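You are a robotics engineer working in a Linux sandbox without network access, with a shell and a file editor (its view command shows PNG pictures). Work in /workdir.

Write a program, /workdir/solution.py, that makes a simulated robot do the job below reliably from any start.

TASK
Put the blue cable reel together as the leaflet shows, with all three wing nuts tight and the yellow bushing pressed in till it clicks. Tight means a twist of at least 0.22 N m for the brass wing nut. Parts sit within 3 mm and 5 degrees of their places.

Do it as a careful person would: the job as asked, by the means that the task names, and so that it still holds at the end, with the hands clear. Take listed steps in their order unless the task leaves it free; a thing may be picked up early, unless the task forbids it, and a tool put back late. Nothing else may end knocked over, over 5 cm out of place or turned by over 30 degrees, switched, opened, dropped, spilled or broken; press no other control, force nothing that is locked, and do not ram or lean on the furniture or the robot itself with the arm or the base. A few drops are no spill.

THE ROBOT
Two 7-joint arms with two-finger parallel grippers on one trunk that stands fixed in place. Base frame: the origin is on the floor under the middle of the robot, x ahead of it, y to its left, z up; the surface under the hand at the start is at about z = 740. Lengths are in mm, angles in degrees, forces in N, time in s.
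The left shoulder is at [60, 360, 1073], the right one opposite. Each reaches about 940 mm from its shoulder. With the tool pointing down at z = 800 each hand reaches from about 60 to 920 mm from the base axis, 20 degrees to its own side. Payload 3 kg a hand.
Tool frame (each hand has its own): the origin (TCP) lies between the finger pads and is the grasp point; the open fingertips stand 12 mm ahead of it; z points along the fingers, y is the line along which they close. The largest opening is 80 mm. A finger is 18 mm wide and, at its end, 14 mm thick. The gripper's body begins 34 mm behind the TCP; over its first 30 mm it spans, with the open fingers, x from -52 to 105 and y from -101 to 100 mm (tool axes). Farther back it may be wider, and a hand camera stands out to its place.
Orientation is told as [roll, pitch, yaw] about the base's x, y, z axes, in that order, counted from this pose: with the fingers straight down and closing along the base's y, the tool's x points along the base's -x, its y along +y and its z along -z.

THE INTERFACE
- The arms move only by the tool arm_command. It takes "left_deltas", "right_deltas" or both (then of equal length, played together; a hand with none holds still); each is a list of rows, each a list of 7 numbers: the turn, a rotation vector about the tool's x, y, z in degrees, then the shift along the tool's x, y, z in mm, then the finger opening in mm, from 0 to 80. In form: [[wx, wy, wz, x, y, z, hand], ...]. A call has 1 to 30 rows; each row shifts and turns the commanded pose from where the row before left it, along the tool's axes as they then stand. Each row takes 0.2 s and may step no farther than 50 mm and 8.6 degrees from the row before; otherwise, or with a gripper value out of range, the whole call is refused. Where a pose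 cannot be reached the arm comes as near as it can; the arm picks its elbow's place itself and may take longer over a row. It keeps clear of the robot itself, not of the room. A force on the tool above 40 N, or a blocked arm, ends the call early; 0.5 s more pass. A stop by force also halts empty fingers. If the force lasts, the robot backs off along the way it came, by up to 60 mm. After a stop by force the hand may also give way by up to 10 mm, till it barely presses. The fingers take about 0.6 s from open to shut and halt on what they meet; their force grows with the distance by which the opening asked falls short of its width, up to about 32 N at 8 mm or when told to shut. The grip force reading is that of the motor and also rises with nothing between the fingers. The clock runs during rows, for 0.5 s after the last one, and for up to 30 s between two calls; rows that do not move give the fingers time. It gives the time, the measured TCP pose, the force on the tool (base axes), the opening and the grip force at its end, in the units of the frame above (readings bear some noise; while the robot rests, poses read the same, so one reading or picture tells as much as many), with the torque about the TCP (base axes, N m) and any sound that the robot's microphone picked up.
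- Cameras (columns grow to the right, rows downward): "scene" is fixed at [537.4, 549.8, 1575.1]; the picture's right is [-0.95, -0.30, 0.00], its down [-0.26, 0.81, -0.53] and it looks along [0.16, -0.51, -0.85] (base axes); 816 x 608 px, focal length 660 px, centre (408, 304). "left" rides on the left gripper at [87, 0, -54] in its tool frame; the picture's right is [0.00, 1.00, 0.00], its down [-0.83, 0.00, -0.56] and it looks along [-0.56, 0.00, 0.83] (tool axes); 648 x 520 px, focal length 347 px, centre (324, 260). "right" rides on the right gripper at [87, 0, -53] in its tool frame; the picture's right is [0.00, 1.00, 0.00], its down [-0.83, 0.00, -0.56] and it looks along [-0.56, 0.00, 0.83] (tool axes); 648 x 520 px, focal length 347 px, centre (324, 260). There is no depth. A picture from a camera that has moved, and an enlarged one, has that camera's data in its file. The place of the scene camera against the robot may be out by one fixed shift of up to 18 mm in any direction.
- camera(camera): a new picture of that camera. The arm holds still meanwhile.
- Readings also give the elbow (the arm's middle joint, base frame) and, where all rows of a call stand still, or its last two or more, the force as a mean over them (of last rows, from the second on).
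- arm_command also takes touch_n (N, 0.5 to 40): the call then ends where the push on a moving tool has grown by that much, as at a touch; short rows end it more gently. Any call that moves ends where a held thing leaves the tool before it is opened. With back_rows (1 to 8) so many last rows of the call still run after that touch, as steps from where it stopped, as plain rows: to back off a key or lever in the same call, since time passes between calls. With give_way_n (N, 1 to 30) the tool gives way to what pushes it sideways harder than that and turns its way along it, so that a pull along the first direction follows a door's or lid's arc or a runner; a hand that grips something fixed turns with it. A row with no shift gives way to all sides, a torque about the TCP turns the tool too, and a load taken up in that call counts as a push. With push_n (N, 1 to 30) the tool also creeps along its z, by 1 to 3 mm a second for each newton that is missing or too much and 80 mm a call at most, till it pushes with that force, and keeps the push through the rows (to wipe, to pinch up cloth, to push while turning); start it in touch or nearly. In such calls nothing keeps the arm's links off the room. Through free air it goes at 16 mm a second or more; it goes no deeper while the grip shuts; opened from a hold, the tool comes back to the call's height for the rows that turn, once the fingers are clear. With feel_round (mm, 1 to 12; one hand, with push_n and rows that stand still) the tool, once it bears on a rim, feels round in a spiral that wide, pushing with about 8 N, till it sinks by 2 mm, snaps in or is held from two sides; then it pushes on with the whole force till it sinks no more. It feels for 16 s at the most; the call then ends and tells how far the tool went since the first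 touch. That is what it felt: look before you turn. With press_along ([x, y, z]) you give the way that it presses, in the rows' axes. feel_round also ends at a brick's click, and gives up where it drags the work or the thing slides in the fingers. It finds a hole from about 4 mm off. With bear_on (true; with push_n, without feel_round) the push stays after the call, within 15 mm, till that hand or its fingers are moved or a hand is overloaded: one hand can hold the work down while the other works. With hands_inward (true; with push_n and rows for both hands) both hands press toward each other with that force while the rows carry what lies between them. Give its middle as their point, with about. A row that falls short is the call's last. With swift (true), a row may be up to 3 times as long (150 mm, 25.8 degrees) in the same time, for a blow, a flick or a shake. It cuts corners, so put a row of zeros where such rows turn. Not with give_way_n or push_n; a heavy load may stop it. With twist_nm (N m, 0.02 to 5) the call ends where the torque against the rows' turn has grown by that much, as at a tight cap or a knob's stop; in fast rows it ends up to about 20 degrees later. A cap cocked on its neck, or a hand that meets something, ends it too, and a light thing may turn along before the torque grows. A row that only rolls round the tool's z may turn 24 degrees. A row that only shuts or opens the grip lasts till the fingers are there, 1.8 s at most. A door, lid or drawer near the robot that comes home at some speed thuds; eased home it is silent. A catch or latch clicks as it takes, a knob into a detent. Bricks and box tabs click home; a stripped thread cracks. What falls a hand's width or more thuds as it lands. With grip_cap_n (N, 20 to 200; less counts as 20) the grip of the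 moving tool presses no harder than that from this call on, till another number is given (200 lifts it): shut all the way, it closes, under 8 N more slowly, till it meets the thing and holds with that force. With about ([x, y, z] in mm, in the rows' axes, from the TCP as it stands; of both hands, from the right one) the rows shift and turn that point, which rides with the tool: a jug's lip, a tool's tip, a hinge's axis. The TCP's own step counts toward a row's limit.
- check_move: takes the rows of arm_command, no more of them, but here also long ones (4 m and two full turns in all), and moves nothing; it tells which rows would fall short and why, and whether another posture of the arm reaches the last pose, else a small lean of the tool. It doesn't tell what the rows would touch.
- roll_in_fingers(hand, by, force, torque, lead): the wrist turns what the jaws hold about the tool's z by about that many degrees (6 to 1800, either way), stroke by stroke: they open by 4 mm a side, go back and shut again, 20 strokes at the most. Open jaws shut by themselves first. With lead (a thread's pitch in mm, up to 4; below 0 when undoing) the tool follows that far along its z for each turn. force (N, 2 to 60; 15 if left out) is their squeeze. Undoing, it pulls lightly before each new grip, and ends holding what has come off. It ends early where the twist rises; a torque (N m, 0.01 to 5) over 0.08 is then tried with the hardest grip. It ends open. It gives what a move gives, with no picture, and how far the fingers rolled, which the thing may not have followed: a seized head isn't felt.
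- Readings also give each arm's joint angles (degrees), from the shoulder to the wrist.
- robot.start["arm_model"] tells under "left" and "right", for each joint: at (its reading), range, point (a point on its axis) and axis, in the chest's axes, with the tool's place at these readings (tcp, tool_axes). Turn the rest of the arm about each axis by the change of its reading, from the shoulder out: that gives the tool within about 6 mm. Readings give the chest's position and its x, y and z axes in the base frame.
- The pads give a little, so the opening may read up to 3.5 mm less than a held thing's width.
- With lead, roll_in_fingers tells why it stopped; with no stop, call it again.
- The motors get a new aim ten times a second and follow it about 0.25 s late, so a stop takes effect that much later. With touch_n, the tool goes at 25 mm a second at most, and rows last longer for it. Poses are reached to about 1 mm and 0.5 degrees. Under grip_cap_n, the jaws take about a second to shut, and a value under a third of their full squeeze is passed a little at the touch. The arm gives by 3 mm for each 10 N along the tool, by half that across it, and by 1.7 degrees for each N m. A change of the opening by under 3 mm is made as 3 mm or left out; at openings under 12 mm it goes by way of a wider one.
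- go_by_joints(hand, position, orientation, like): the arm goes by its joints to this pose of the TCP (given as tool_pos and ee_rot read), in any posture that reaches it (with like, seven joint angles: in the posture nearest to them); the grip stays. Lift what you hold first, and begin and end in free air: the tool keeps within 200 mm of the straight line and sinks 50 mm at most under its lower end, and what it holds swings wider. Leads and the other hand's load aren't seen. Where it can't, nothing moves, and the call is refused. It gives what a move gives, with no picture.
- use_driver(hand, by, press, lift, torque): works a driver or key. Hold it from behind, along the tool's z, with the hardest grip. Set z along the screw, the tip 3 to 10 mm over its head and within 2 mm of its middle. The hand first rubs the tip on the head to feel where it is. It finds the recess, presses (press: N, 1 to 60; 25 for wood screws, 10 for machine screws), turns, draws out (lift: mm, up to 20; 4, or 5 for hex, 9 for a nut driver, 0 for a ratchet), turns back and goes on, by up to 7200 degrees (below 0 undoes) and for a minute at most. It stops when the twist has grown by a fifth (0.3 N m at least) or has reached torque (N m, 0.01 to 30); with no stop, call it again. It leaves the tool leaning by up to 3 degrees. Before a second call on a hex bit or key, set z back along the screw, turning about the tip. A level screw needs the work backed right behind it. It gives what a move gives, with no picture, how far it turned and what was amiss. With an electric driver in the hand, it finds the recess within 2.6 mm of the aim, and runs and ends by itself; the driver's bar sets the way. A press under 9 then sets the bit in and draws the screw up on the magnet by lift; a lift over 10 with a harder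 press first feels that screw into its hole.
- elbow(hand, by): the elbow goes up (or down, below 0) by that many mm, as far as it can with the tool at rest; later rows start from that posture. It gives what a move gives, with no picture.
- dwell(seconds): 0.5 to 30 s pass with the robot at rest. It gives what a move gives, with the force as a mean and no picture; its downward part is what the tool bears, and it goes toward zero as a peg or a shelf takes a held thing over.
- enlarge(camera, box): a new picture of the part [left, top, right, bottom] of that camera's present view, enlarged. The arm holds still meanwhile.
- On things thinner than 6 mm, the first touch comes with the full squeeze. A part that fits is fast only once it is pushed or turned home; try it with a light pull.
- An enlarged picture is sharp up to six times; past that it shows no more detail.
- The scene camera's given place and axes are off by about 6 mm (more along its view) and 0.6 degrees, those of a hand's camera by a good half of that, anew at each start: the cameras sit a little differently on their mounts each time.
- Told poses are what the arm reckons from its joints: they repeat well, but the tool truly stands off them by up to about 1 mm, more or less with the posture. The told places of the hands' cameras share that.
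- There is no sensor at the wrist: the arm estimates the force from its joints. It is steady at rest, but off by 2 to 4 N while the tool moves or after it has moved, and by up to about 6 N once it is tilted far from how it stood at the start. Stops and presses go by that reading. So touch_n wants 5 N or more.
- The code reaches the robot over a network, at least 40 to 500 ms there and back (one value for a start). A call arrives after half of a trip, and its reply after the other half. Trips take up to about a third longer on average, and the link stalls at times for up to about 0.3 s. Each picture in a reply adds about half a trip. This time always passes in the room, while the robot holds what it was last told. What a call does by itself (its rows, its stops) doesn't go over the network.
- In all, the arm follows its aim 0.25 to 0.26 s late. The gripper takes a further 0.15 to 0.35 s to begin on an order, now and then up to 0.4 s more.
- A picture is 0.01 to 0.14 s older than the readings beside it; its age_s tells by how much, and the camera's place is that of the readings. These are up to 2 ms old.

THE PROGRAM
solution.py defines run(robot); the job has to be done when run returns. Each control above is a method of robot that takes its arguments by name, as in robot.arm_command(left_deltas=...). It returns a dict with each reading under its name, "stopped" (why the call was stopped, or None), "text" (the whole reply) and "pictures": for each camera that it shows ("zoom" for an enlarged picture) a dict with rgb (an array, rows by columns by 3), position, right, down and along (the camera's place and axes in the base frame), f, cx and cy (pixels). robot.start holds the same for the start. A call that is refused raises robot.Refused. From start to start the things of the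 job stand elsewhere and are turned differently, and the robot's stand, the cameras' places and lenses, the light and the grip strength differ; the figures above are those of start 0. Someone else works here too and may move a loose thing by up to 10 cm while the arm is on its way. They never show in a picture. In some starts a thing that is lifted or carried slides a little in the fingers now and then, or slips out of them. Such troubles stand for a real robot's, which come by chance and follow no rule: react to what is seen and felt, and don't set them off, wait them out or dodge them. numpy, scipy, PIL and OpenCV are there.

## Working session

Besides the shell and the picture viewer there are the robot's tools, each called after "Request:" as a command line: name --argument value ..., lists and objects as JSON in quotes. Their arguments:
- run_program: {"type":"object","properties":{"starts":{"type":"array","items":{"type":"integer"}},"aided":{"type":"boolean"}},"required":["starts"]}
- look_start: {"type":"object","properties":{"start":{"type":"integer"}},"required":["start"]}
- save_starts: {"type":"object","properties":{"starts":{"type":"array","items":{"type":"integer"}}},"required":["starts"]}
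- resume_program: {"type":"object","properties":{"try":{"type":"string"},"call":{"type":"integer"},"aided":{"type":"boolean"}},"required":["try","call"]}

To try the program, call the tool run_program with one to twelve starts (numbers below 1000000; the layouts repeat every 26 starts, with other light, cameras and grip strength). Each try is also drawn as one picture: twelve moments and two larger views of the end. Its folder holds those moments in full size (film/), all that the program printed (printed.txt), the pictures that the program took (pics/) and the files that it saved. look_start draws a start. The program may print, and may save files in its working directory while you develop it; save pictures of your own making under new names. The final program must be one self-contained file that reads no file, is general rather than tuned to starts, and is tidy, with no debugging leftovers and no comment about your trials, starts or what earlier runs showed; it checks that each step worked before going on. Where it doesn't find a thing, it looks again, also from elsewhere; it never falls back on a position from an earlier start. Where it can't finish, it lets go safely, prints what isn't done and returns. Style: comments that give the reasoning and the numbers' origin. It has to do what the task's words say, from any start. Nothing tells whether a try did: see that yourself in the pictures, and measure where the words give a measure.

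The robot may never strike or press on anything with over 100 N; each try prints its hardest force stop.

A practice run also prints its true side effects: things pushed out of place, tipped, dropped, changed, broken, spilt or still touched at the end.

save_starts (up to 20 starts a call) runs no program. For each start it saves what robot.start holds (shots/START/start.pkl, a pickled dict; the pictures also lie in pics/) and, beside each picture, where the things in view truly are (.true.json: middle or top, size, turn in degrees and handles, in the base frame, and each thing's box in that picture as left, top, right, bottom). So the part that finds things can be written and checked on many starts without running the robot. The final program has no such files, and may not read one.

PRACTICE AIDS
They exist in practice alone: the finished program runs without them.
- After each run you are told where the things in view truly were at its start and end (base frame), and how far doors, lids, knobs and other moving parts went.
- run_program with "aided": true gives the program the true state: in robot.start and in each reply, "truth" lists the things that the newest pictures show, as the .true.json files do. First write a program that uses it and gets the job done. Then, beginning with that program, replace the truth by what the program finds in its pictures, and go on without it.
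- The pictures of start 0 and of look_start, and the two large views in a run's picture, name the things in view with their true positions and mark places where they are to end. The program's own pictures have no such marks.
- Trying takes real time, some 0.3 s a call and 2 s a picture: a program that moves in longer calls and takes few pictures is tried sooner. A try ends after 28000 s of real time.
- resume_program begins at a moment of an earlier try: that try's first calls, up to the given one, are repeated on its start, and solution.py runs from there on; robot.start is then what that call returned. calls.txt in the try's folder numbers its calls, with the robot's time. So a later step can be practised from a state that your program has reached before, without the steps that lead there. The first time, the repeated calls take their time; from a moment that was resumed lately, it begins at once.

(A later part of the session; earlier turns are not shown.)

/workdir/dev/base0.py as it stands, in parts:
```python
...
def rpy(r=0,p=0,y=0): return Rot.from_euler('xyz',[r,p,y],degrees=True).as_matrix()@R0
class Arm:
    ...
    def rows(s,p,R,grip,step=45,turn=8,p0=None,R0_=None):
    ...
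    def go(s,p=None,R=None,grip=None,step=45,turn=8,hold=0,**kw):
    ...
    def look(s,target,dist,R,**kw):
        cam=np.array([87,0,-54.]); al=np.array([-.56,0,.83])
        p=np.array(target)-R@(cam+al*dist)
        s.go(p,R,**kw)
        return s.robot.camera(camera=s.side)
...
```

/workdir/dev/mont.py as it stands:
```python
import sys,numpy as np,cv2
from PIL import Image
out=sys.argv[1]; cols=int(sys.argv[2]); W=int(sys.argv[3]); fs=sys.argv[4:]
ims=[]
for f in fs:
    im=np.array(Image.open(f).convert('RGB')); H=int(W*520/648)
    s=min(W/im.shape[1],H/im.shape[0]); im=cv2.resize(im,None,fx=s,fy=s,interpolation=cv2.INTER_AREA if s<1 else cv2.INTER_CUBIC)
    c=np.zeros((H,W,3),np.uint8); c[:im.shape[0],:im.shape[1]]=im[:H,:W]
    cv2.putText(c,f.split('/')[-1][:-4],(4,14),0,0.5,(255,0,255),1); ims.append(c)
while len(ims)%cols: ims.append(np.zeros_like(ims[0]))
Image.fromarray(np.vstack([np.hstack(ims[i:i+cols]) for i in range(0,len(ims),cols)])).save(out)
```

View /workdir/pics/m.png

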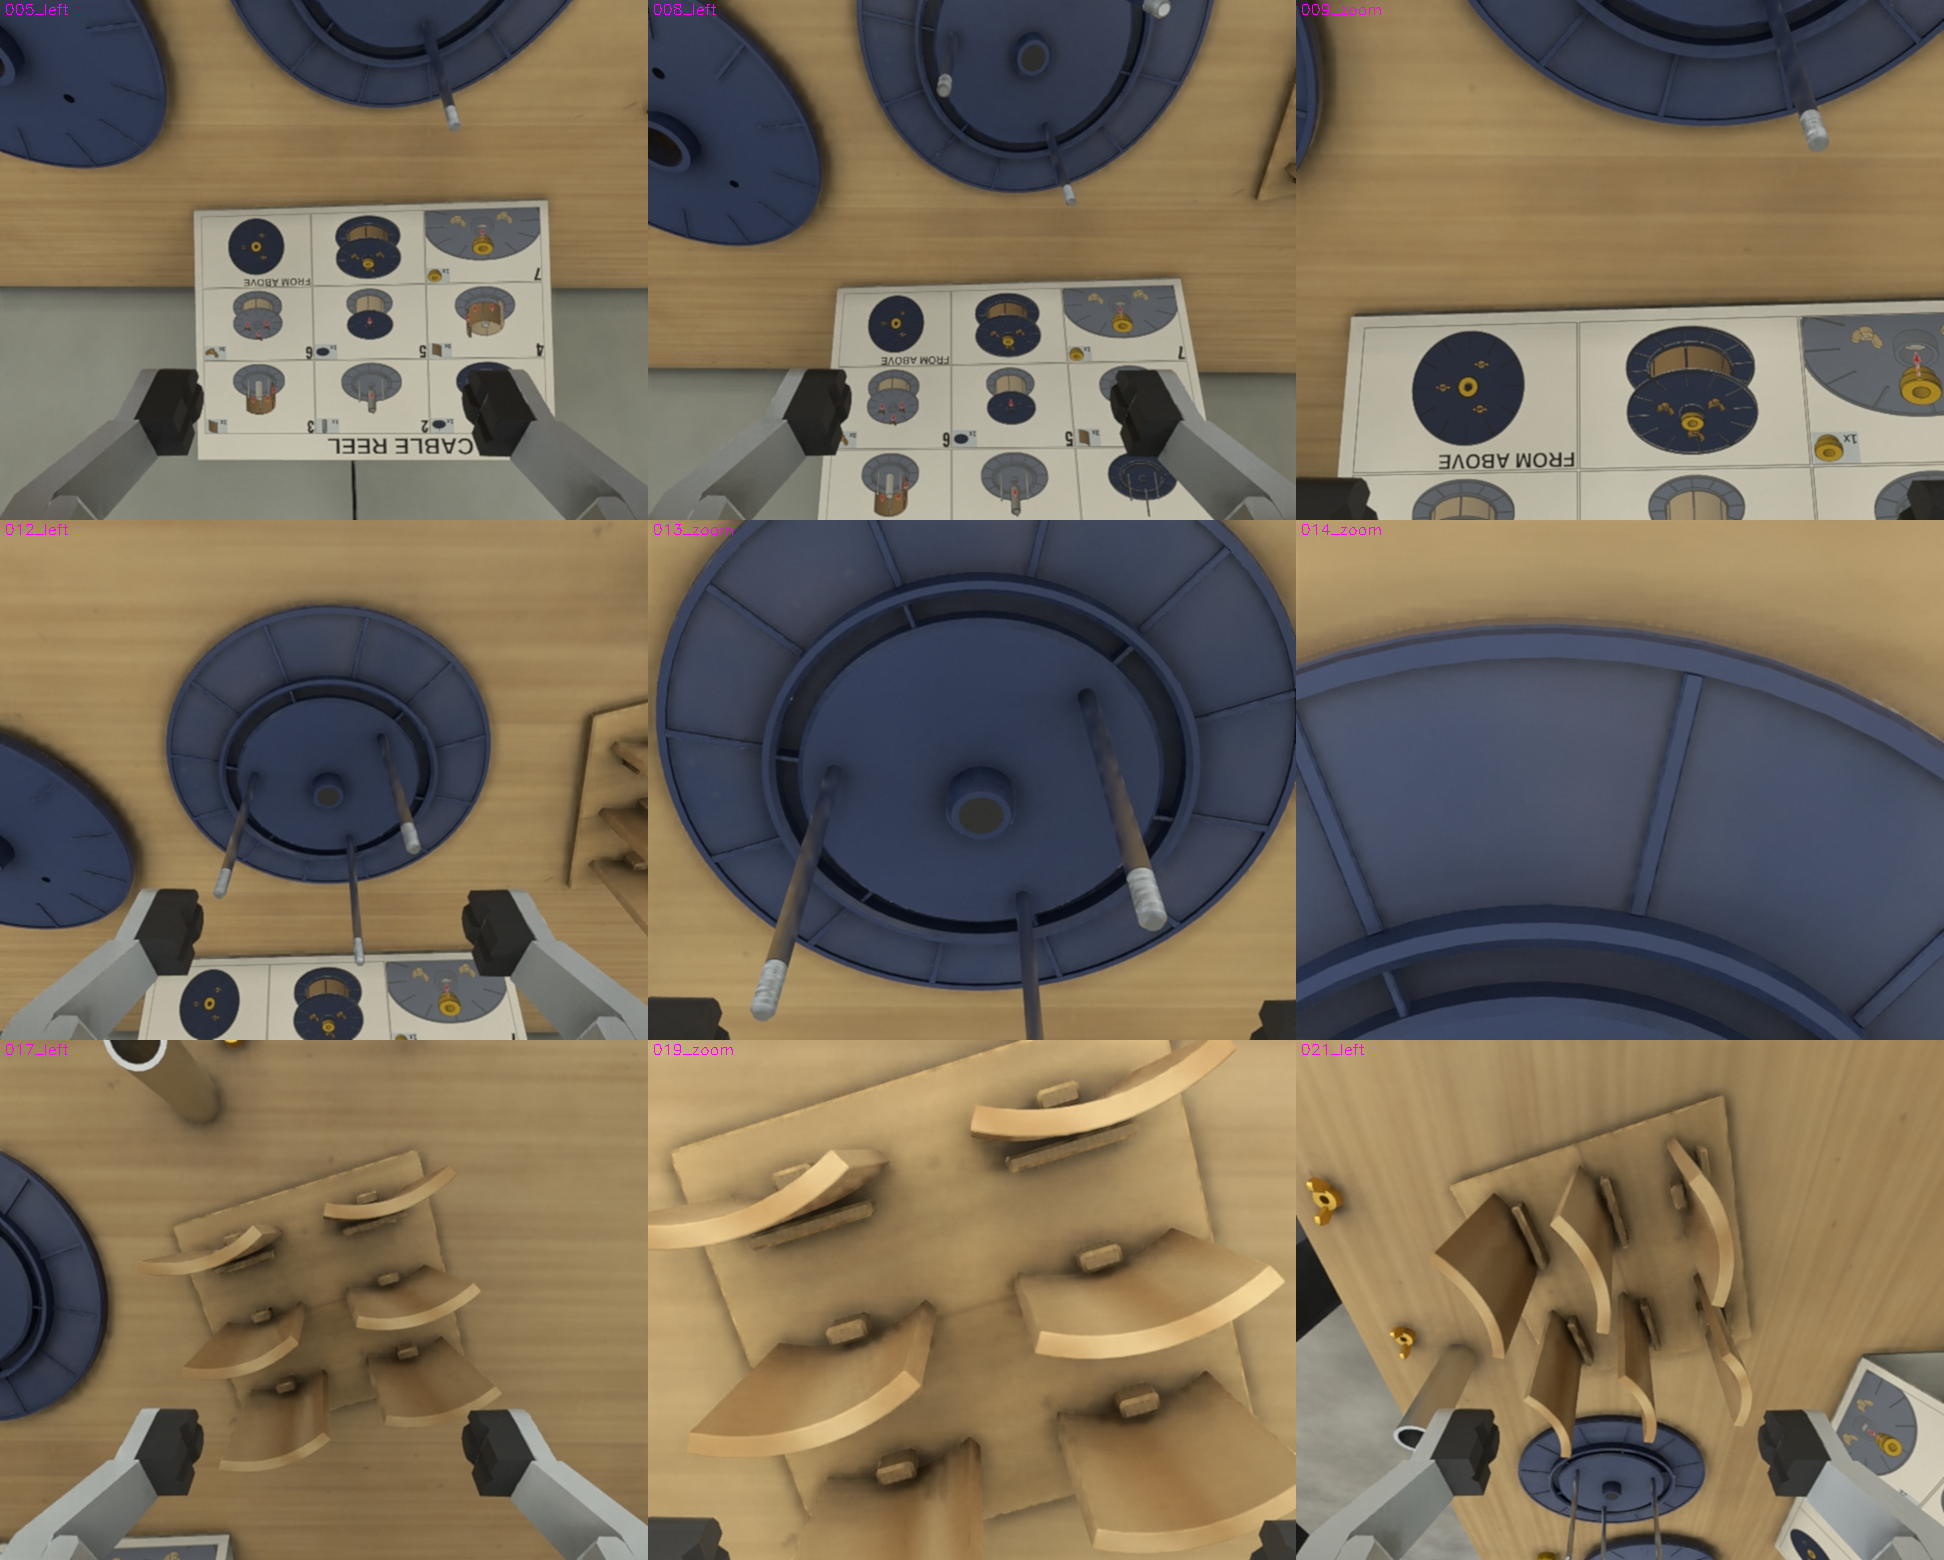

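View /workdir/pics/m2.png

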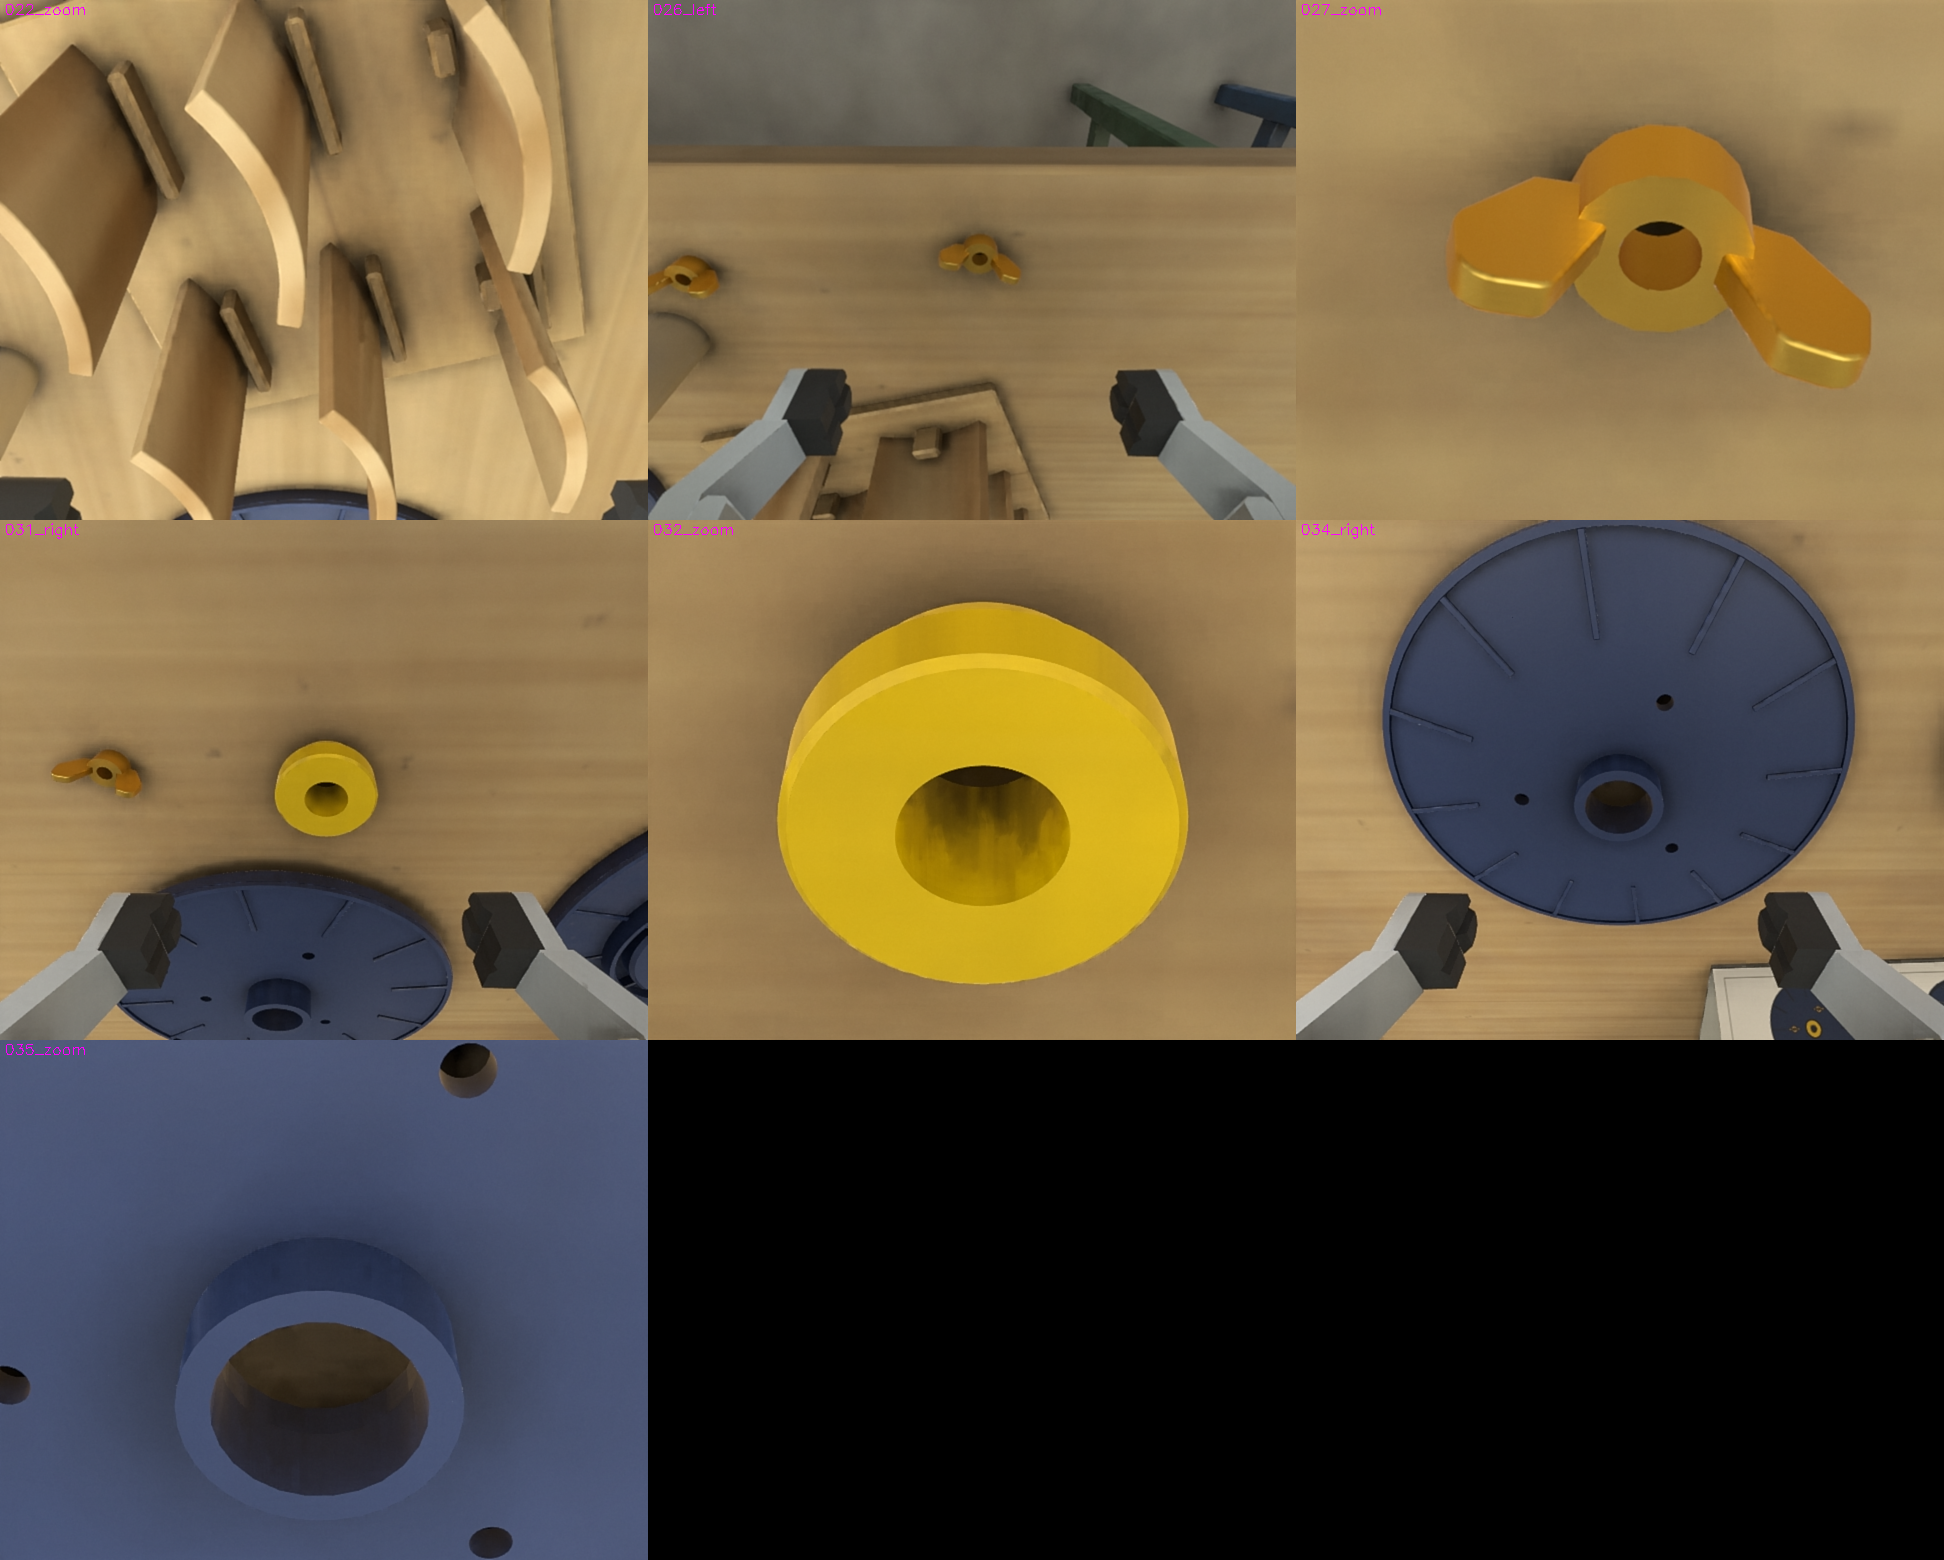

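```bash
cd /workdir; cat > dev/t1.py <<'EOF'
import pickle,numpy as np,sys,cv2
sys.path.insert(0,'dev')
from base0 import *
from PIL import Image
np.set_printoptions(precision=4,suppress=True,linewidth=200)
ims=[]
for s in range(13):
    d=pickle.load(open(f'shots/{s}/start.pkl','rb'))
    for side in('left','right'):
        p=d['pictures'][side]; R=rpy(*d[side+'_ee_rot']); t=np.array(d[side+'_tool_pos'])
        C=np.array([p['right'],p['down'],p['along']]).T
        print(s,side,(R.T@(p['position']-t)).round(1),(R.T@C).T.ravel(),p['f'],p['rgb'].shape,d[side+'_grip_width'])
        if side=='left': ims.append(np.hstack([p['rgb'][350:480,100:230],p['rgb'][350:480,440:570]]))
print(p.keys(), type(p['position']))
Image.fromarray(np.vstack([np.hstack(ims[i*4:i*4+4]) for i in range(3)])).save('pics/m.png')
EOF
python3 dev/t1.py
cat dev/base0.py - > solution.py <<'EOF'
def run(robot):
    L=Arm(robot,'left'); Rr=Arm(robot,'right')
    Rr.go([520,-420,1000],rpy())
    # finger pictures
    L.go([640,-20,1000],rpy())
    for g in (80,40,20,0):
        L.go(grip=g,hold=5)
        robot.camera(camera='left')
        if g==80:
            robot.enlarge(camera='left',box=[100,350,230,480]); robot.enlarge(camera='left',box=[440,350,570,480])
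        elif g==40: robot.enlarge(camera='left',box=[174,300,474,520])
        else: robot.enlarge(camera='left',box=[224,340,424,500])
    L.go(grip=80,hold=3)
    lf=[765,8,790]
    for y,d in((0,270),(50,270),(-60,260),(-110,250),(-25,200)):
        L.look(lf,d,rpy(0,0,y))
        robot.enlarge(camera='left',box=[124,100,524,420])
    print(robot.check_move(left_deltas=L.rows(np.array([850,8,850.]),rpy(),80,1000,400))['text'])
    print(robot.check_move(left_deltas=L.rows(np.array([870,330,835.]),rpy(0,0,-90),80,1000,400))['text'])
    r=robot.check_move(left_deltas=L.rows(np.array([860,330,835.]),rpy(0,0,-90),80,1000,400)); print(r)
EOF
```

```text
0 left [ 86.2  -0.1 -52.6] [ 0.      1.     -0.0007 -0.827  -0.0004 -0.562  -0.562   0.0006  0.827 ] 346.6 (520, 648, 3) 80.1
0 right [ 88.   -0.1 -53.2] [ 0.0007  1.     -0.0008 -0.8272  0.0002 -0.562  -0.562   0.001   0.8272] 346.6 (520, 648, 3) 80.1
1 left [ 86.2  -0.1 -52.7] [ 0.0002  1.     -0.0021 -0.8279 -0.0011 -0.5609 -0.5609  0.0019  0.8279] 346.6 (520, 648, 3) 79.9
1 right [ 87.9  -0.4 -53.2] [ 0.0007  1.     -0.0018 -0.8274 -0.0005 -0.5615 -0.5615  0.0018  0.8274] 346.6 (520, 648, 3) 79.9
2 left [ 86.7  -0.6 -52.6] [ 0.0001  1.     -0.0007 -0.8268 -0.0003 -0.5625 -0.5625  0.0007  0.8268] 346.6 (520, 648, 3) 80.0
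2 right [ 85.9   1.1 -53.2] [ 0.0002  1.     -0.001  -0.8268 -0.0005 -0.5624 -0.5624  0.001   0.8269] 346.6 (520, 648, 3) 80.0
3 left [ 86.9   0.1 -52.6] [-0.0002  1.      0.0001 -0.8264 -0.0001 -0.5632 -0.5632 -0.0002  0.8264] 346.6 (520, 648, 3) 80.1
3 right [ 85.    0.  -53.4] [-0.0009  1.      0.0003 -0.8262 -0.0006 -0.5634 -0.5633 -0.0007  0.8262] 346.6 (520, 648, 3) 80.1
4 left [ 86.   -0.3 -52.7] [ 0.002   1.      0.001  -0.8273  0.0021 -0.5617 -0.5617  0.0003  0.8273] 346.6 (520, 648, 3) 80.0
4 right [ 87.9   1.2 -53.1] [ 0.0003  1.      0.0006 -0.8268  0.0005 -0.5625 -0.5625 -0.0003  0.8269] 346.6 (520, 648, 3) 80.0
5 left [ 87.   -0.6 -52.7] [ 0.0008  1.     -0.0007 -0.8263  0.0002 -0.5633 -0.5633  0.001   0.8263] 346.6 (520, 648, 3) 79.9
5 right [ 85.7   1.1 -53.4] [ 0.001   1.     -0.0014 -0.8259  0.     -0.5638 -0.5638  0.0017  0.8259] 346.6 (520, 648, 3) 79.9
6 left [ 86.4   0.4 -52.8] [-0.0018  1.      0.0003 -0.8269 -0.0014 -0.5624 -0.5624 -0.0013  0.8269] 346.6 (520, 648, 3) 80.1
6 right [ 87.5  -1.7 -53.2] [-0.0001  1.      0.0001 -0.8267 -0.0001 -0.5626 -0.5626 -0.0001  0.8267] 346.6 (520, 648, 3) 80.1
7 left [ 86.4  -0.2 -52.7] [ 0.0008  1.      0.0009 -0.8269  0.0011 -0.5622 -0.5622 -0.0003  0.8269] 346.6 (520, 648, 3) 80.0
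7 right [ 87.1   1.2 -53.2] [ 0.0011  1.     -0.0001 -0.827   0.0009 -0.5624 -0.5624  0.0008  0.827 ] 346.6 (520, 648, 3) 80.0
8 left [ 86.3   0.  -52.7] [-0.0015  1.     -0.0003 -0.8269 -0.0013 -0.5622 -0.5622 -0.0006  0.8269] 346.6 (520, 648, 3) 80.0
8 right [ 87.9   0.1 -53.2] [-0.0009  1.     -0.0002 -0.8274 -0.0008 -0.5616 -0.5616 -0.0004  0.8274] 346.6 (520, 648, 3) 80.0
9 left [ 86.2   0.1 -52.9] [-0.0004  1.     -0.0002 -0.8278 -0.0005 -0.5611 -0.5611  0.      0.8278] 346.6 (520, 648, 3) 80.2
9 right [ 87.9  -0.4 -53. ] [ 0.0012  1.     -0.0009 -0.8271  0.0004 -0.5621 -0.5621  0.0014  0.8271] 346.6 (520, 648, 3) 80.2
10 left [ 87.   -0.2 -53. ] [ 0.0001  1.     -0.0007 -0.8267 -0.0003 -0.5626 -0.5625  0.0007  0.8267] 346.6 (520, 648, 3) 80.0
10 right [ 85.6   0.3 -53.3] [ 0.0011  1.     -0.0013 -0.8268  0.0002 -0.5624 -0.5624  0.0016  0.8268] 346.6 (520, 648, 3) 80.0
11 left [ 87.    0.1 -52.8] [-0.0011  1.      0.0001 -0.8272 -0.0009 -0.562  -0.562  -0.0006  0.8272] 346.6 (520, 648, 3) 80.1
11 right [ 85.3  -0.1 -53.1] [-0.0006  1.     -0.0004 -0.8273 -0.0007 -0.5618 -0.5618  0.      0.8273] 346.6 (520, 648, 3) 80.1
12 left [ 86.8   0.3 -52.4] [ 0.0002  1.     -0.0001 -0.8272  0.     -0.562  -0.562   0.0003  0.8272] 346.6 (520, 648, 3) 80.0
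12 right [ 86.2  -1.5 -53.5] [-0.0003  1.     -0.0001 -0.8277 -0.0003 -0.5612 -0.5612 -0.0001  0.8277] 346.6 (520, 648, 3) 80.0
dict_keys(['position', 'right', 'down', 'along', 'f', 'cx', 'cy', 'age_s', 'rgb']) <class 'numpy.ndarray'>
```

Request:
run_program --starts '[0]'

```text
start 0: the program ran to its end; ended at 35 s after 34 calls; force stops 0; side effects: none; picture: runs/004_start0/film.png
truly, at the start (base frame, mm): lower reel flange middle [765.0, 8.0, 801.0], turned -101.0 degrees; barrel stave middle [698.0, 344.0, 795.0], turned -73.0 degrees; barrel stave middle [759.0, 362.0, 795.0], turned -73.0 degrees; barrel stave middle [819.0, 381.0, 795.0], turned -73.0 degrees; barrel stave middle [729.0, 244.0, 795.0], turned -73.0 degrees; barrel stave middle [789.0, 263.0, 795.0], turned -73.0 degrees; barrel stave middle [849.0, 281.0, 795.0], turned -73.0 degrees; axle tube middle [620.0, 215.0, 785.0], turned -95.0 degrees; upper reel flange middle [829.0, -282.0, 755.0], turned -84.0 degrees; axle bushing middle [652.0, -250.0, 751.0], turned -75.0 degrees; brass wing nut middle [578.0, 243.0, 749.0], turned -91.0 degrees; brass wing nut middle [566.0, 371.0, 749.0], turned -105.0 degrees; brass wing nut middle [648.0, -346.0, 749.0], turned -108.0 degrees; stave comb middle [775.0, 313.0, 752.0], turned -73.0 degrees
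truly, at the end (base frame, mm): lower reel flange middle [765.0, 8.0, 801.0], turned -101.0 degrees; barrel stave middle [698.0, 344.0, 795.0], turned -73.0 degrees; barrel stave middle [759.0, 362.0, 795.0], turned -73.0 degrees; barrel stave middle [819.0, 381.0, 795.0], turned -73.0 degrees; barrel stave middle [729.0, 244.0, 795.0], turned -73.0 degrees; barrel stave middle [789.0, 263.0, 795.0], turned -73.0 degrees; barrel stave middle [849.0, 281.0, 795.0], turned -73.0 degrees; axle tube middle [620.0, 215.0, 785.0], turned -95.0 degrees; upper reel flange middle [829.0, -282.0, 755.0], turned -84.0 degrees; axle bushing middle [652.0, -250.0, 751.0], turned -75.0 degrees; brass wing nut middle [578.0, 243.0, 749.0], turned -91.0 degrees; brass wing nut middle [566.0, 371.0, 749.0], turned -105.0 degrees; brass wing nut middle [648.0, -346.0, 749.0], turned -108.0 degrees; stave comb middle [775.0, 313.0, 752.0], turned -73.0 degrees; leaflet middle [1115.0, 14.0, 873.0], turned -87.0 degrees
right go [ 520. -420. 1000.] err [-0.3  0.2  0.1] 0.3 f [0.4 2.3 0. ] w 80.1 0.0 q [-1.2, -9.1, -6.3, 140.3, -1.1, 48.6, -6.7] stop None [] t 1.9 0.9
left go [ 640.  -20. 1000.] err [-0.7 -1.   0.2] 0.33 f [ 0.8  0.3 -0.1] w 80.1 0.0 q [23.5, 29.9, 12.3, 87.5, -7.0, 63.6, 37.3] stop None [] t 4.0 1.0
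left go [ 639.3  -21.  1000.2] err [ 0.1  0.3 -0.3] 0.2 f [ 1.6 -0.9  0.4] w 80.1 0.0 q [23.4, 29.8, 12.3, 87.8, -6.9, 63.3, 37.1] stop None [] t 6.0 1.0
left go [639.4 -20.7 999.9] err [-0.4  0.8  0. ] 0.0 f [ 1.7 -0.7  0.3] w 39.9 0.0 q [23.3, 29.7, 12.3, 88.0, -6.8, 63.2, 37.1] stop None [] t 9.4 1.3
left go [639.  -19.9 999.9] err [0. 0. 0.] 0.0 f [ 1.7 -0.6  0.3] w 19.9 0.1 q [23.3, 29.7, 12.3, 88.0, -6.8, 63.2, 37.0] stop None [] t 12.6 1.3
left go [639.  -19.9 999.9] err [ 0.3 -0.4  0.2] 0.0 f [ 1.3 -1.  -0.4] w 0.0 24.6 q [23.3, 29.7, 12.3, 87.8, -6.8, 63.3, 37.1] stop None [] t 15.7 1.1
left go [ 639.3  -20.3 1000.1] err [0. 0. 0.] 0.0 f [ 1.3 -1.1 -0.3] w 80.1 0.0 q [23.3, 29.7, 12.3, 87.8, -6.8, 63.3, 37.1] stop None [] t 18.7 1.1
left go [700.8   8.  960.1] err [ 0.7 -0.1  0.1] 0.24 f [ 0.7 -0.6  0.5] w 80.1 0.1 q [21.0, 39.8, 10.6, 77.2, -7.4, 63.8, 32.3] stop None [] t 19.9 0.7
left go [723.7 -41.2 960.1] err [ 0.6  0.2 -0.9] 0.37 f [ 0.3 -0.1 -0.1] w 80.1 0.0 q [30.1, 50.9, 1.9, 57.3, -1.8, 71.8, 82.1] stop None [] t 22.7 1.0
left go [735.7  58.7 951.8] err [ 0.  -0.   0.7] 0.36 f [ 1.3 -1.2 -0.1] w 80.1 0.1 q [10.8, 42.8, 18.8, 75.0, -13.8, 64.2, -29.4] stop None [] t 27.0 1.6
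left go [783.1  57.8 943.5] err [0.3 0.6 0. ] 0.28 f [ 0.8 -0.2 -0.1] w 80.1 0.1 q [10.2, 57.0, 24.3, 52.4, -21.0, 74.3, -80.2] stop None [] t 29.9 0.9
left go [742.3  18.6 902. ] err [ 0.1 -0.7 -0.3] 0.51 f [ 1.1 -1.1 -0.6] w 80.1 0.1 q [19.4, 51.0, 11.2, 66.7, -9.8, 63.2, 6.5] stop None [] t 33.5 1.3
left hand would fall short: row 1 (row 1: the arm is stretched; short by 67.0 mm and 13.0 degrees; no clear posture reaches the last pose from here)
left hand would fall short: row 1 (row 1: the arm is stretched; short by 10.0 mm and 2.0 degrees; no clear posture reaches the last pose from here; it does with the tool turned by [21.0, -21.0, 0.0] degrees about the base axes)
{'stopped': None, 'text': 'every row is in reach', 'every row is in reach': '', 'pictures': {}}
```

```bash
cd /workdir; P=runs/004_start0/pics; ls $P/*.png | tr '\n' ' '; python3 dev/mont.py pics/m.png 3 500 $(ls $P/*.png | tail -n +4 | head -9); python3 - <<'EOF'
import json,glob,numpy as np,sys
sys.path.insert(0,'dev')
from base0 import *
fs=sorted(glob.glob('runs/004_start0/pics/*left.json'))[1:]
tool=[([639.4,-20.7,999.9],0),([639,-19.9,999.9],0),([639,-19.9,999.9],0),([639.3,-20.3,1000.1],0),([701.5,7.9,960.2],0),([724.3,-41,959.2],50),([735.7,58.7,952.5],-60),([783.4,58.4,943.5],-110),([742.4,17.9,901.7],-25)]
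for f,(t,y) in zip(fs,tool):
    p=json.load(open(f)); C=np.array([p['right'],p['down'],p['along']]).T
    M=np.array([[0,1,0],[-.827,0,-.5622],[-.5622,0,.827]]).T
    R=C@M.T
    print(f,(R.T@(np.array(p['position'])-t)).round(1),(np.array(p['position'])-R@[86.6,0,-53]-t).round(1))
EOF
```

```text
runs/004_start0/pics/000_left.png runs/004_start0/pics/000_right.png runs/004_start0/pics/000_scene.png runs/004_start0/pics/005_left.png runs/004_start0/pics/006_zoom.png runs/004_start0/pics/007_zoom.png runs/004_start0/pics/009_left.png runs/004_start0/pics/010_zoom.png runs/004_start0/pics/013_left.png runs/004_start0/pics/014_zoom.png runs/004_start0/pics/016_left.png runs/004_start0/pics/017_zoom.png runs/004_start0/pics/021_left.png runs/004_start0/pics/022_zoom.png runs/004_start0/pics/024_left.png runs/004_start0/pics/025_zoom.png runs/004_start0/pics/028_left.png runs/004_start0/pics/029_zoom.png runs/004_start0/pics/031_left.png runs/004_start0/pics/032_zoom.png runs/004_start0/pics/035_left.png runs/004_start0/pics/036_zoom.png runs/004_start0/pics/005_left.json [ 86.3  -0.1 -52.6] [ 0.3 -0.1 -0.4]
runs/004_start0/pics/009_left.json [ 86.1   0.2 -52.7] [ 0.5  0.2 -0.3]
runs/004_start0/pics/013_left.json [ 86.1   0.2 -52.7] [ 0.5  0.2 -0.3]
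runs/004_start0/pics/016_left.json [ 86.1   0.2 -52.8] [ 0.5  0.2 -0.2]
runs/004_start0/pics/021_left.json [ 86.2   0.7 -51.9] [ 0.4  0.7 -1.1]
runs/004_start0/pics/024_left.json [ 86.5  -0.1 -53. ] [ 0.1 -0.   0. ]
runs/004_start0/pics/028_left.json [ 86.3   0.3 -52.8] [ 0.4 -0.1 -0.2]
runs/004_start0/pics/031_left.json [ 86.6   0.3 -52.4] [ 0.3 -0.1 -0.6]
runs/004_start0/pics/035_left.json [ 86.3   0.2 -52.7] [ 0.3  0.  -0.3]
```

View /workdir/pics/m.png

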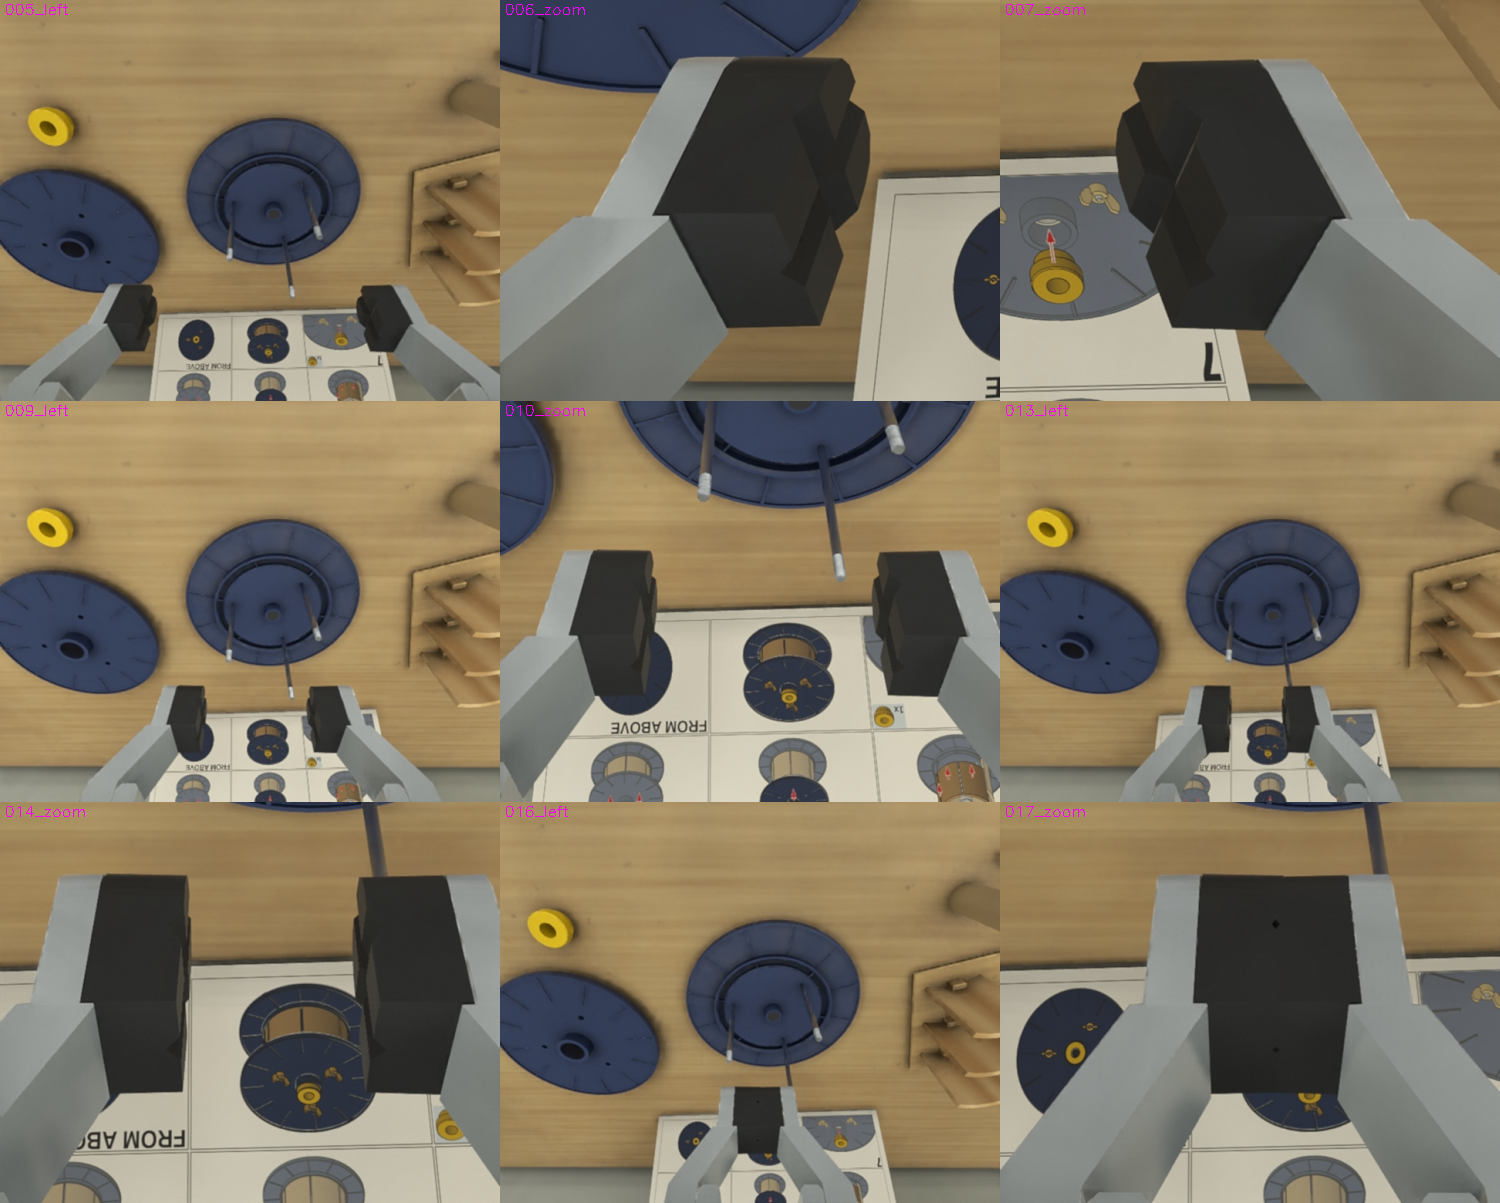

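```bash
cd /workdir; P=runs/004_start0/pics; python3 dev/mont.py pics/m.png 2 800 $P/022_zoom.png $P/025_zoom.png $P/032_zoom.png $P/036_zoom.png; cat $P/036_zoom.json; python3 -c "
from PIL import Image; print(Image.open('$P/036_zoom.png').size, Image.open('$P/006_zoom.png').size)"; cat $P/006_zoom.json
```

```text
{"position": [664.0, 54.2, 954.5], "right": [0.4178, 0.9086, 0.0021], "down": [0.7516, -0.3469, 0.5611], "along": [0.5105, -0.2329, -0.8278], "f": 561.4, "cx": 324.0, "cy": 260.0, "age_s": 0.103}(648, 520) (648, 520)
{"position": [553.2, -20.8, 1052.6], "right": [0.0016, 1.0, 0.0025], "down": [0.8279, -0.0027, 0.5609], "along": [0.5609, 0.0012, -0.8278], "f": 1386.2, "cx": 960.0, "cy": -360.0, "age_s": 0.13}
```

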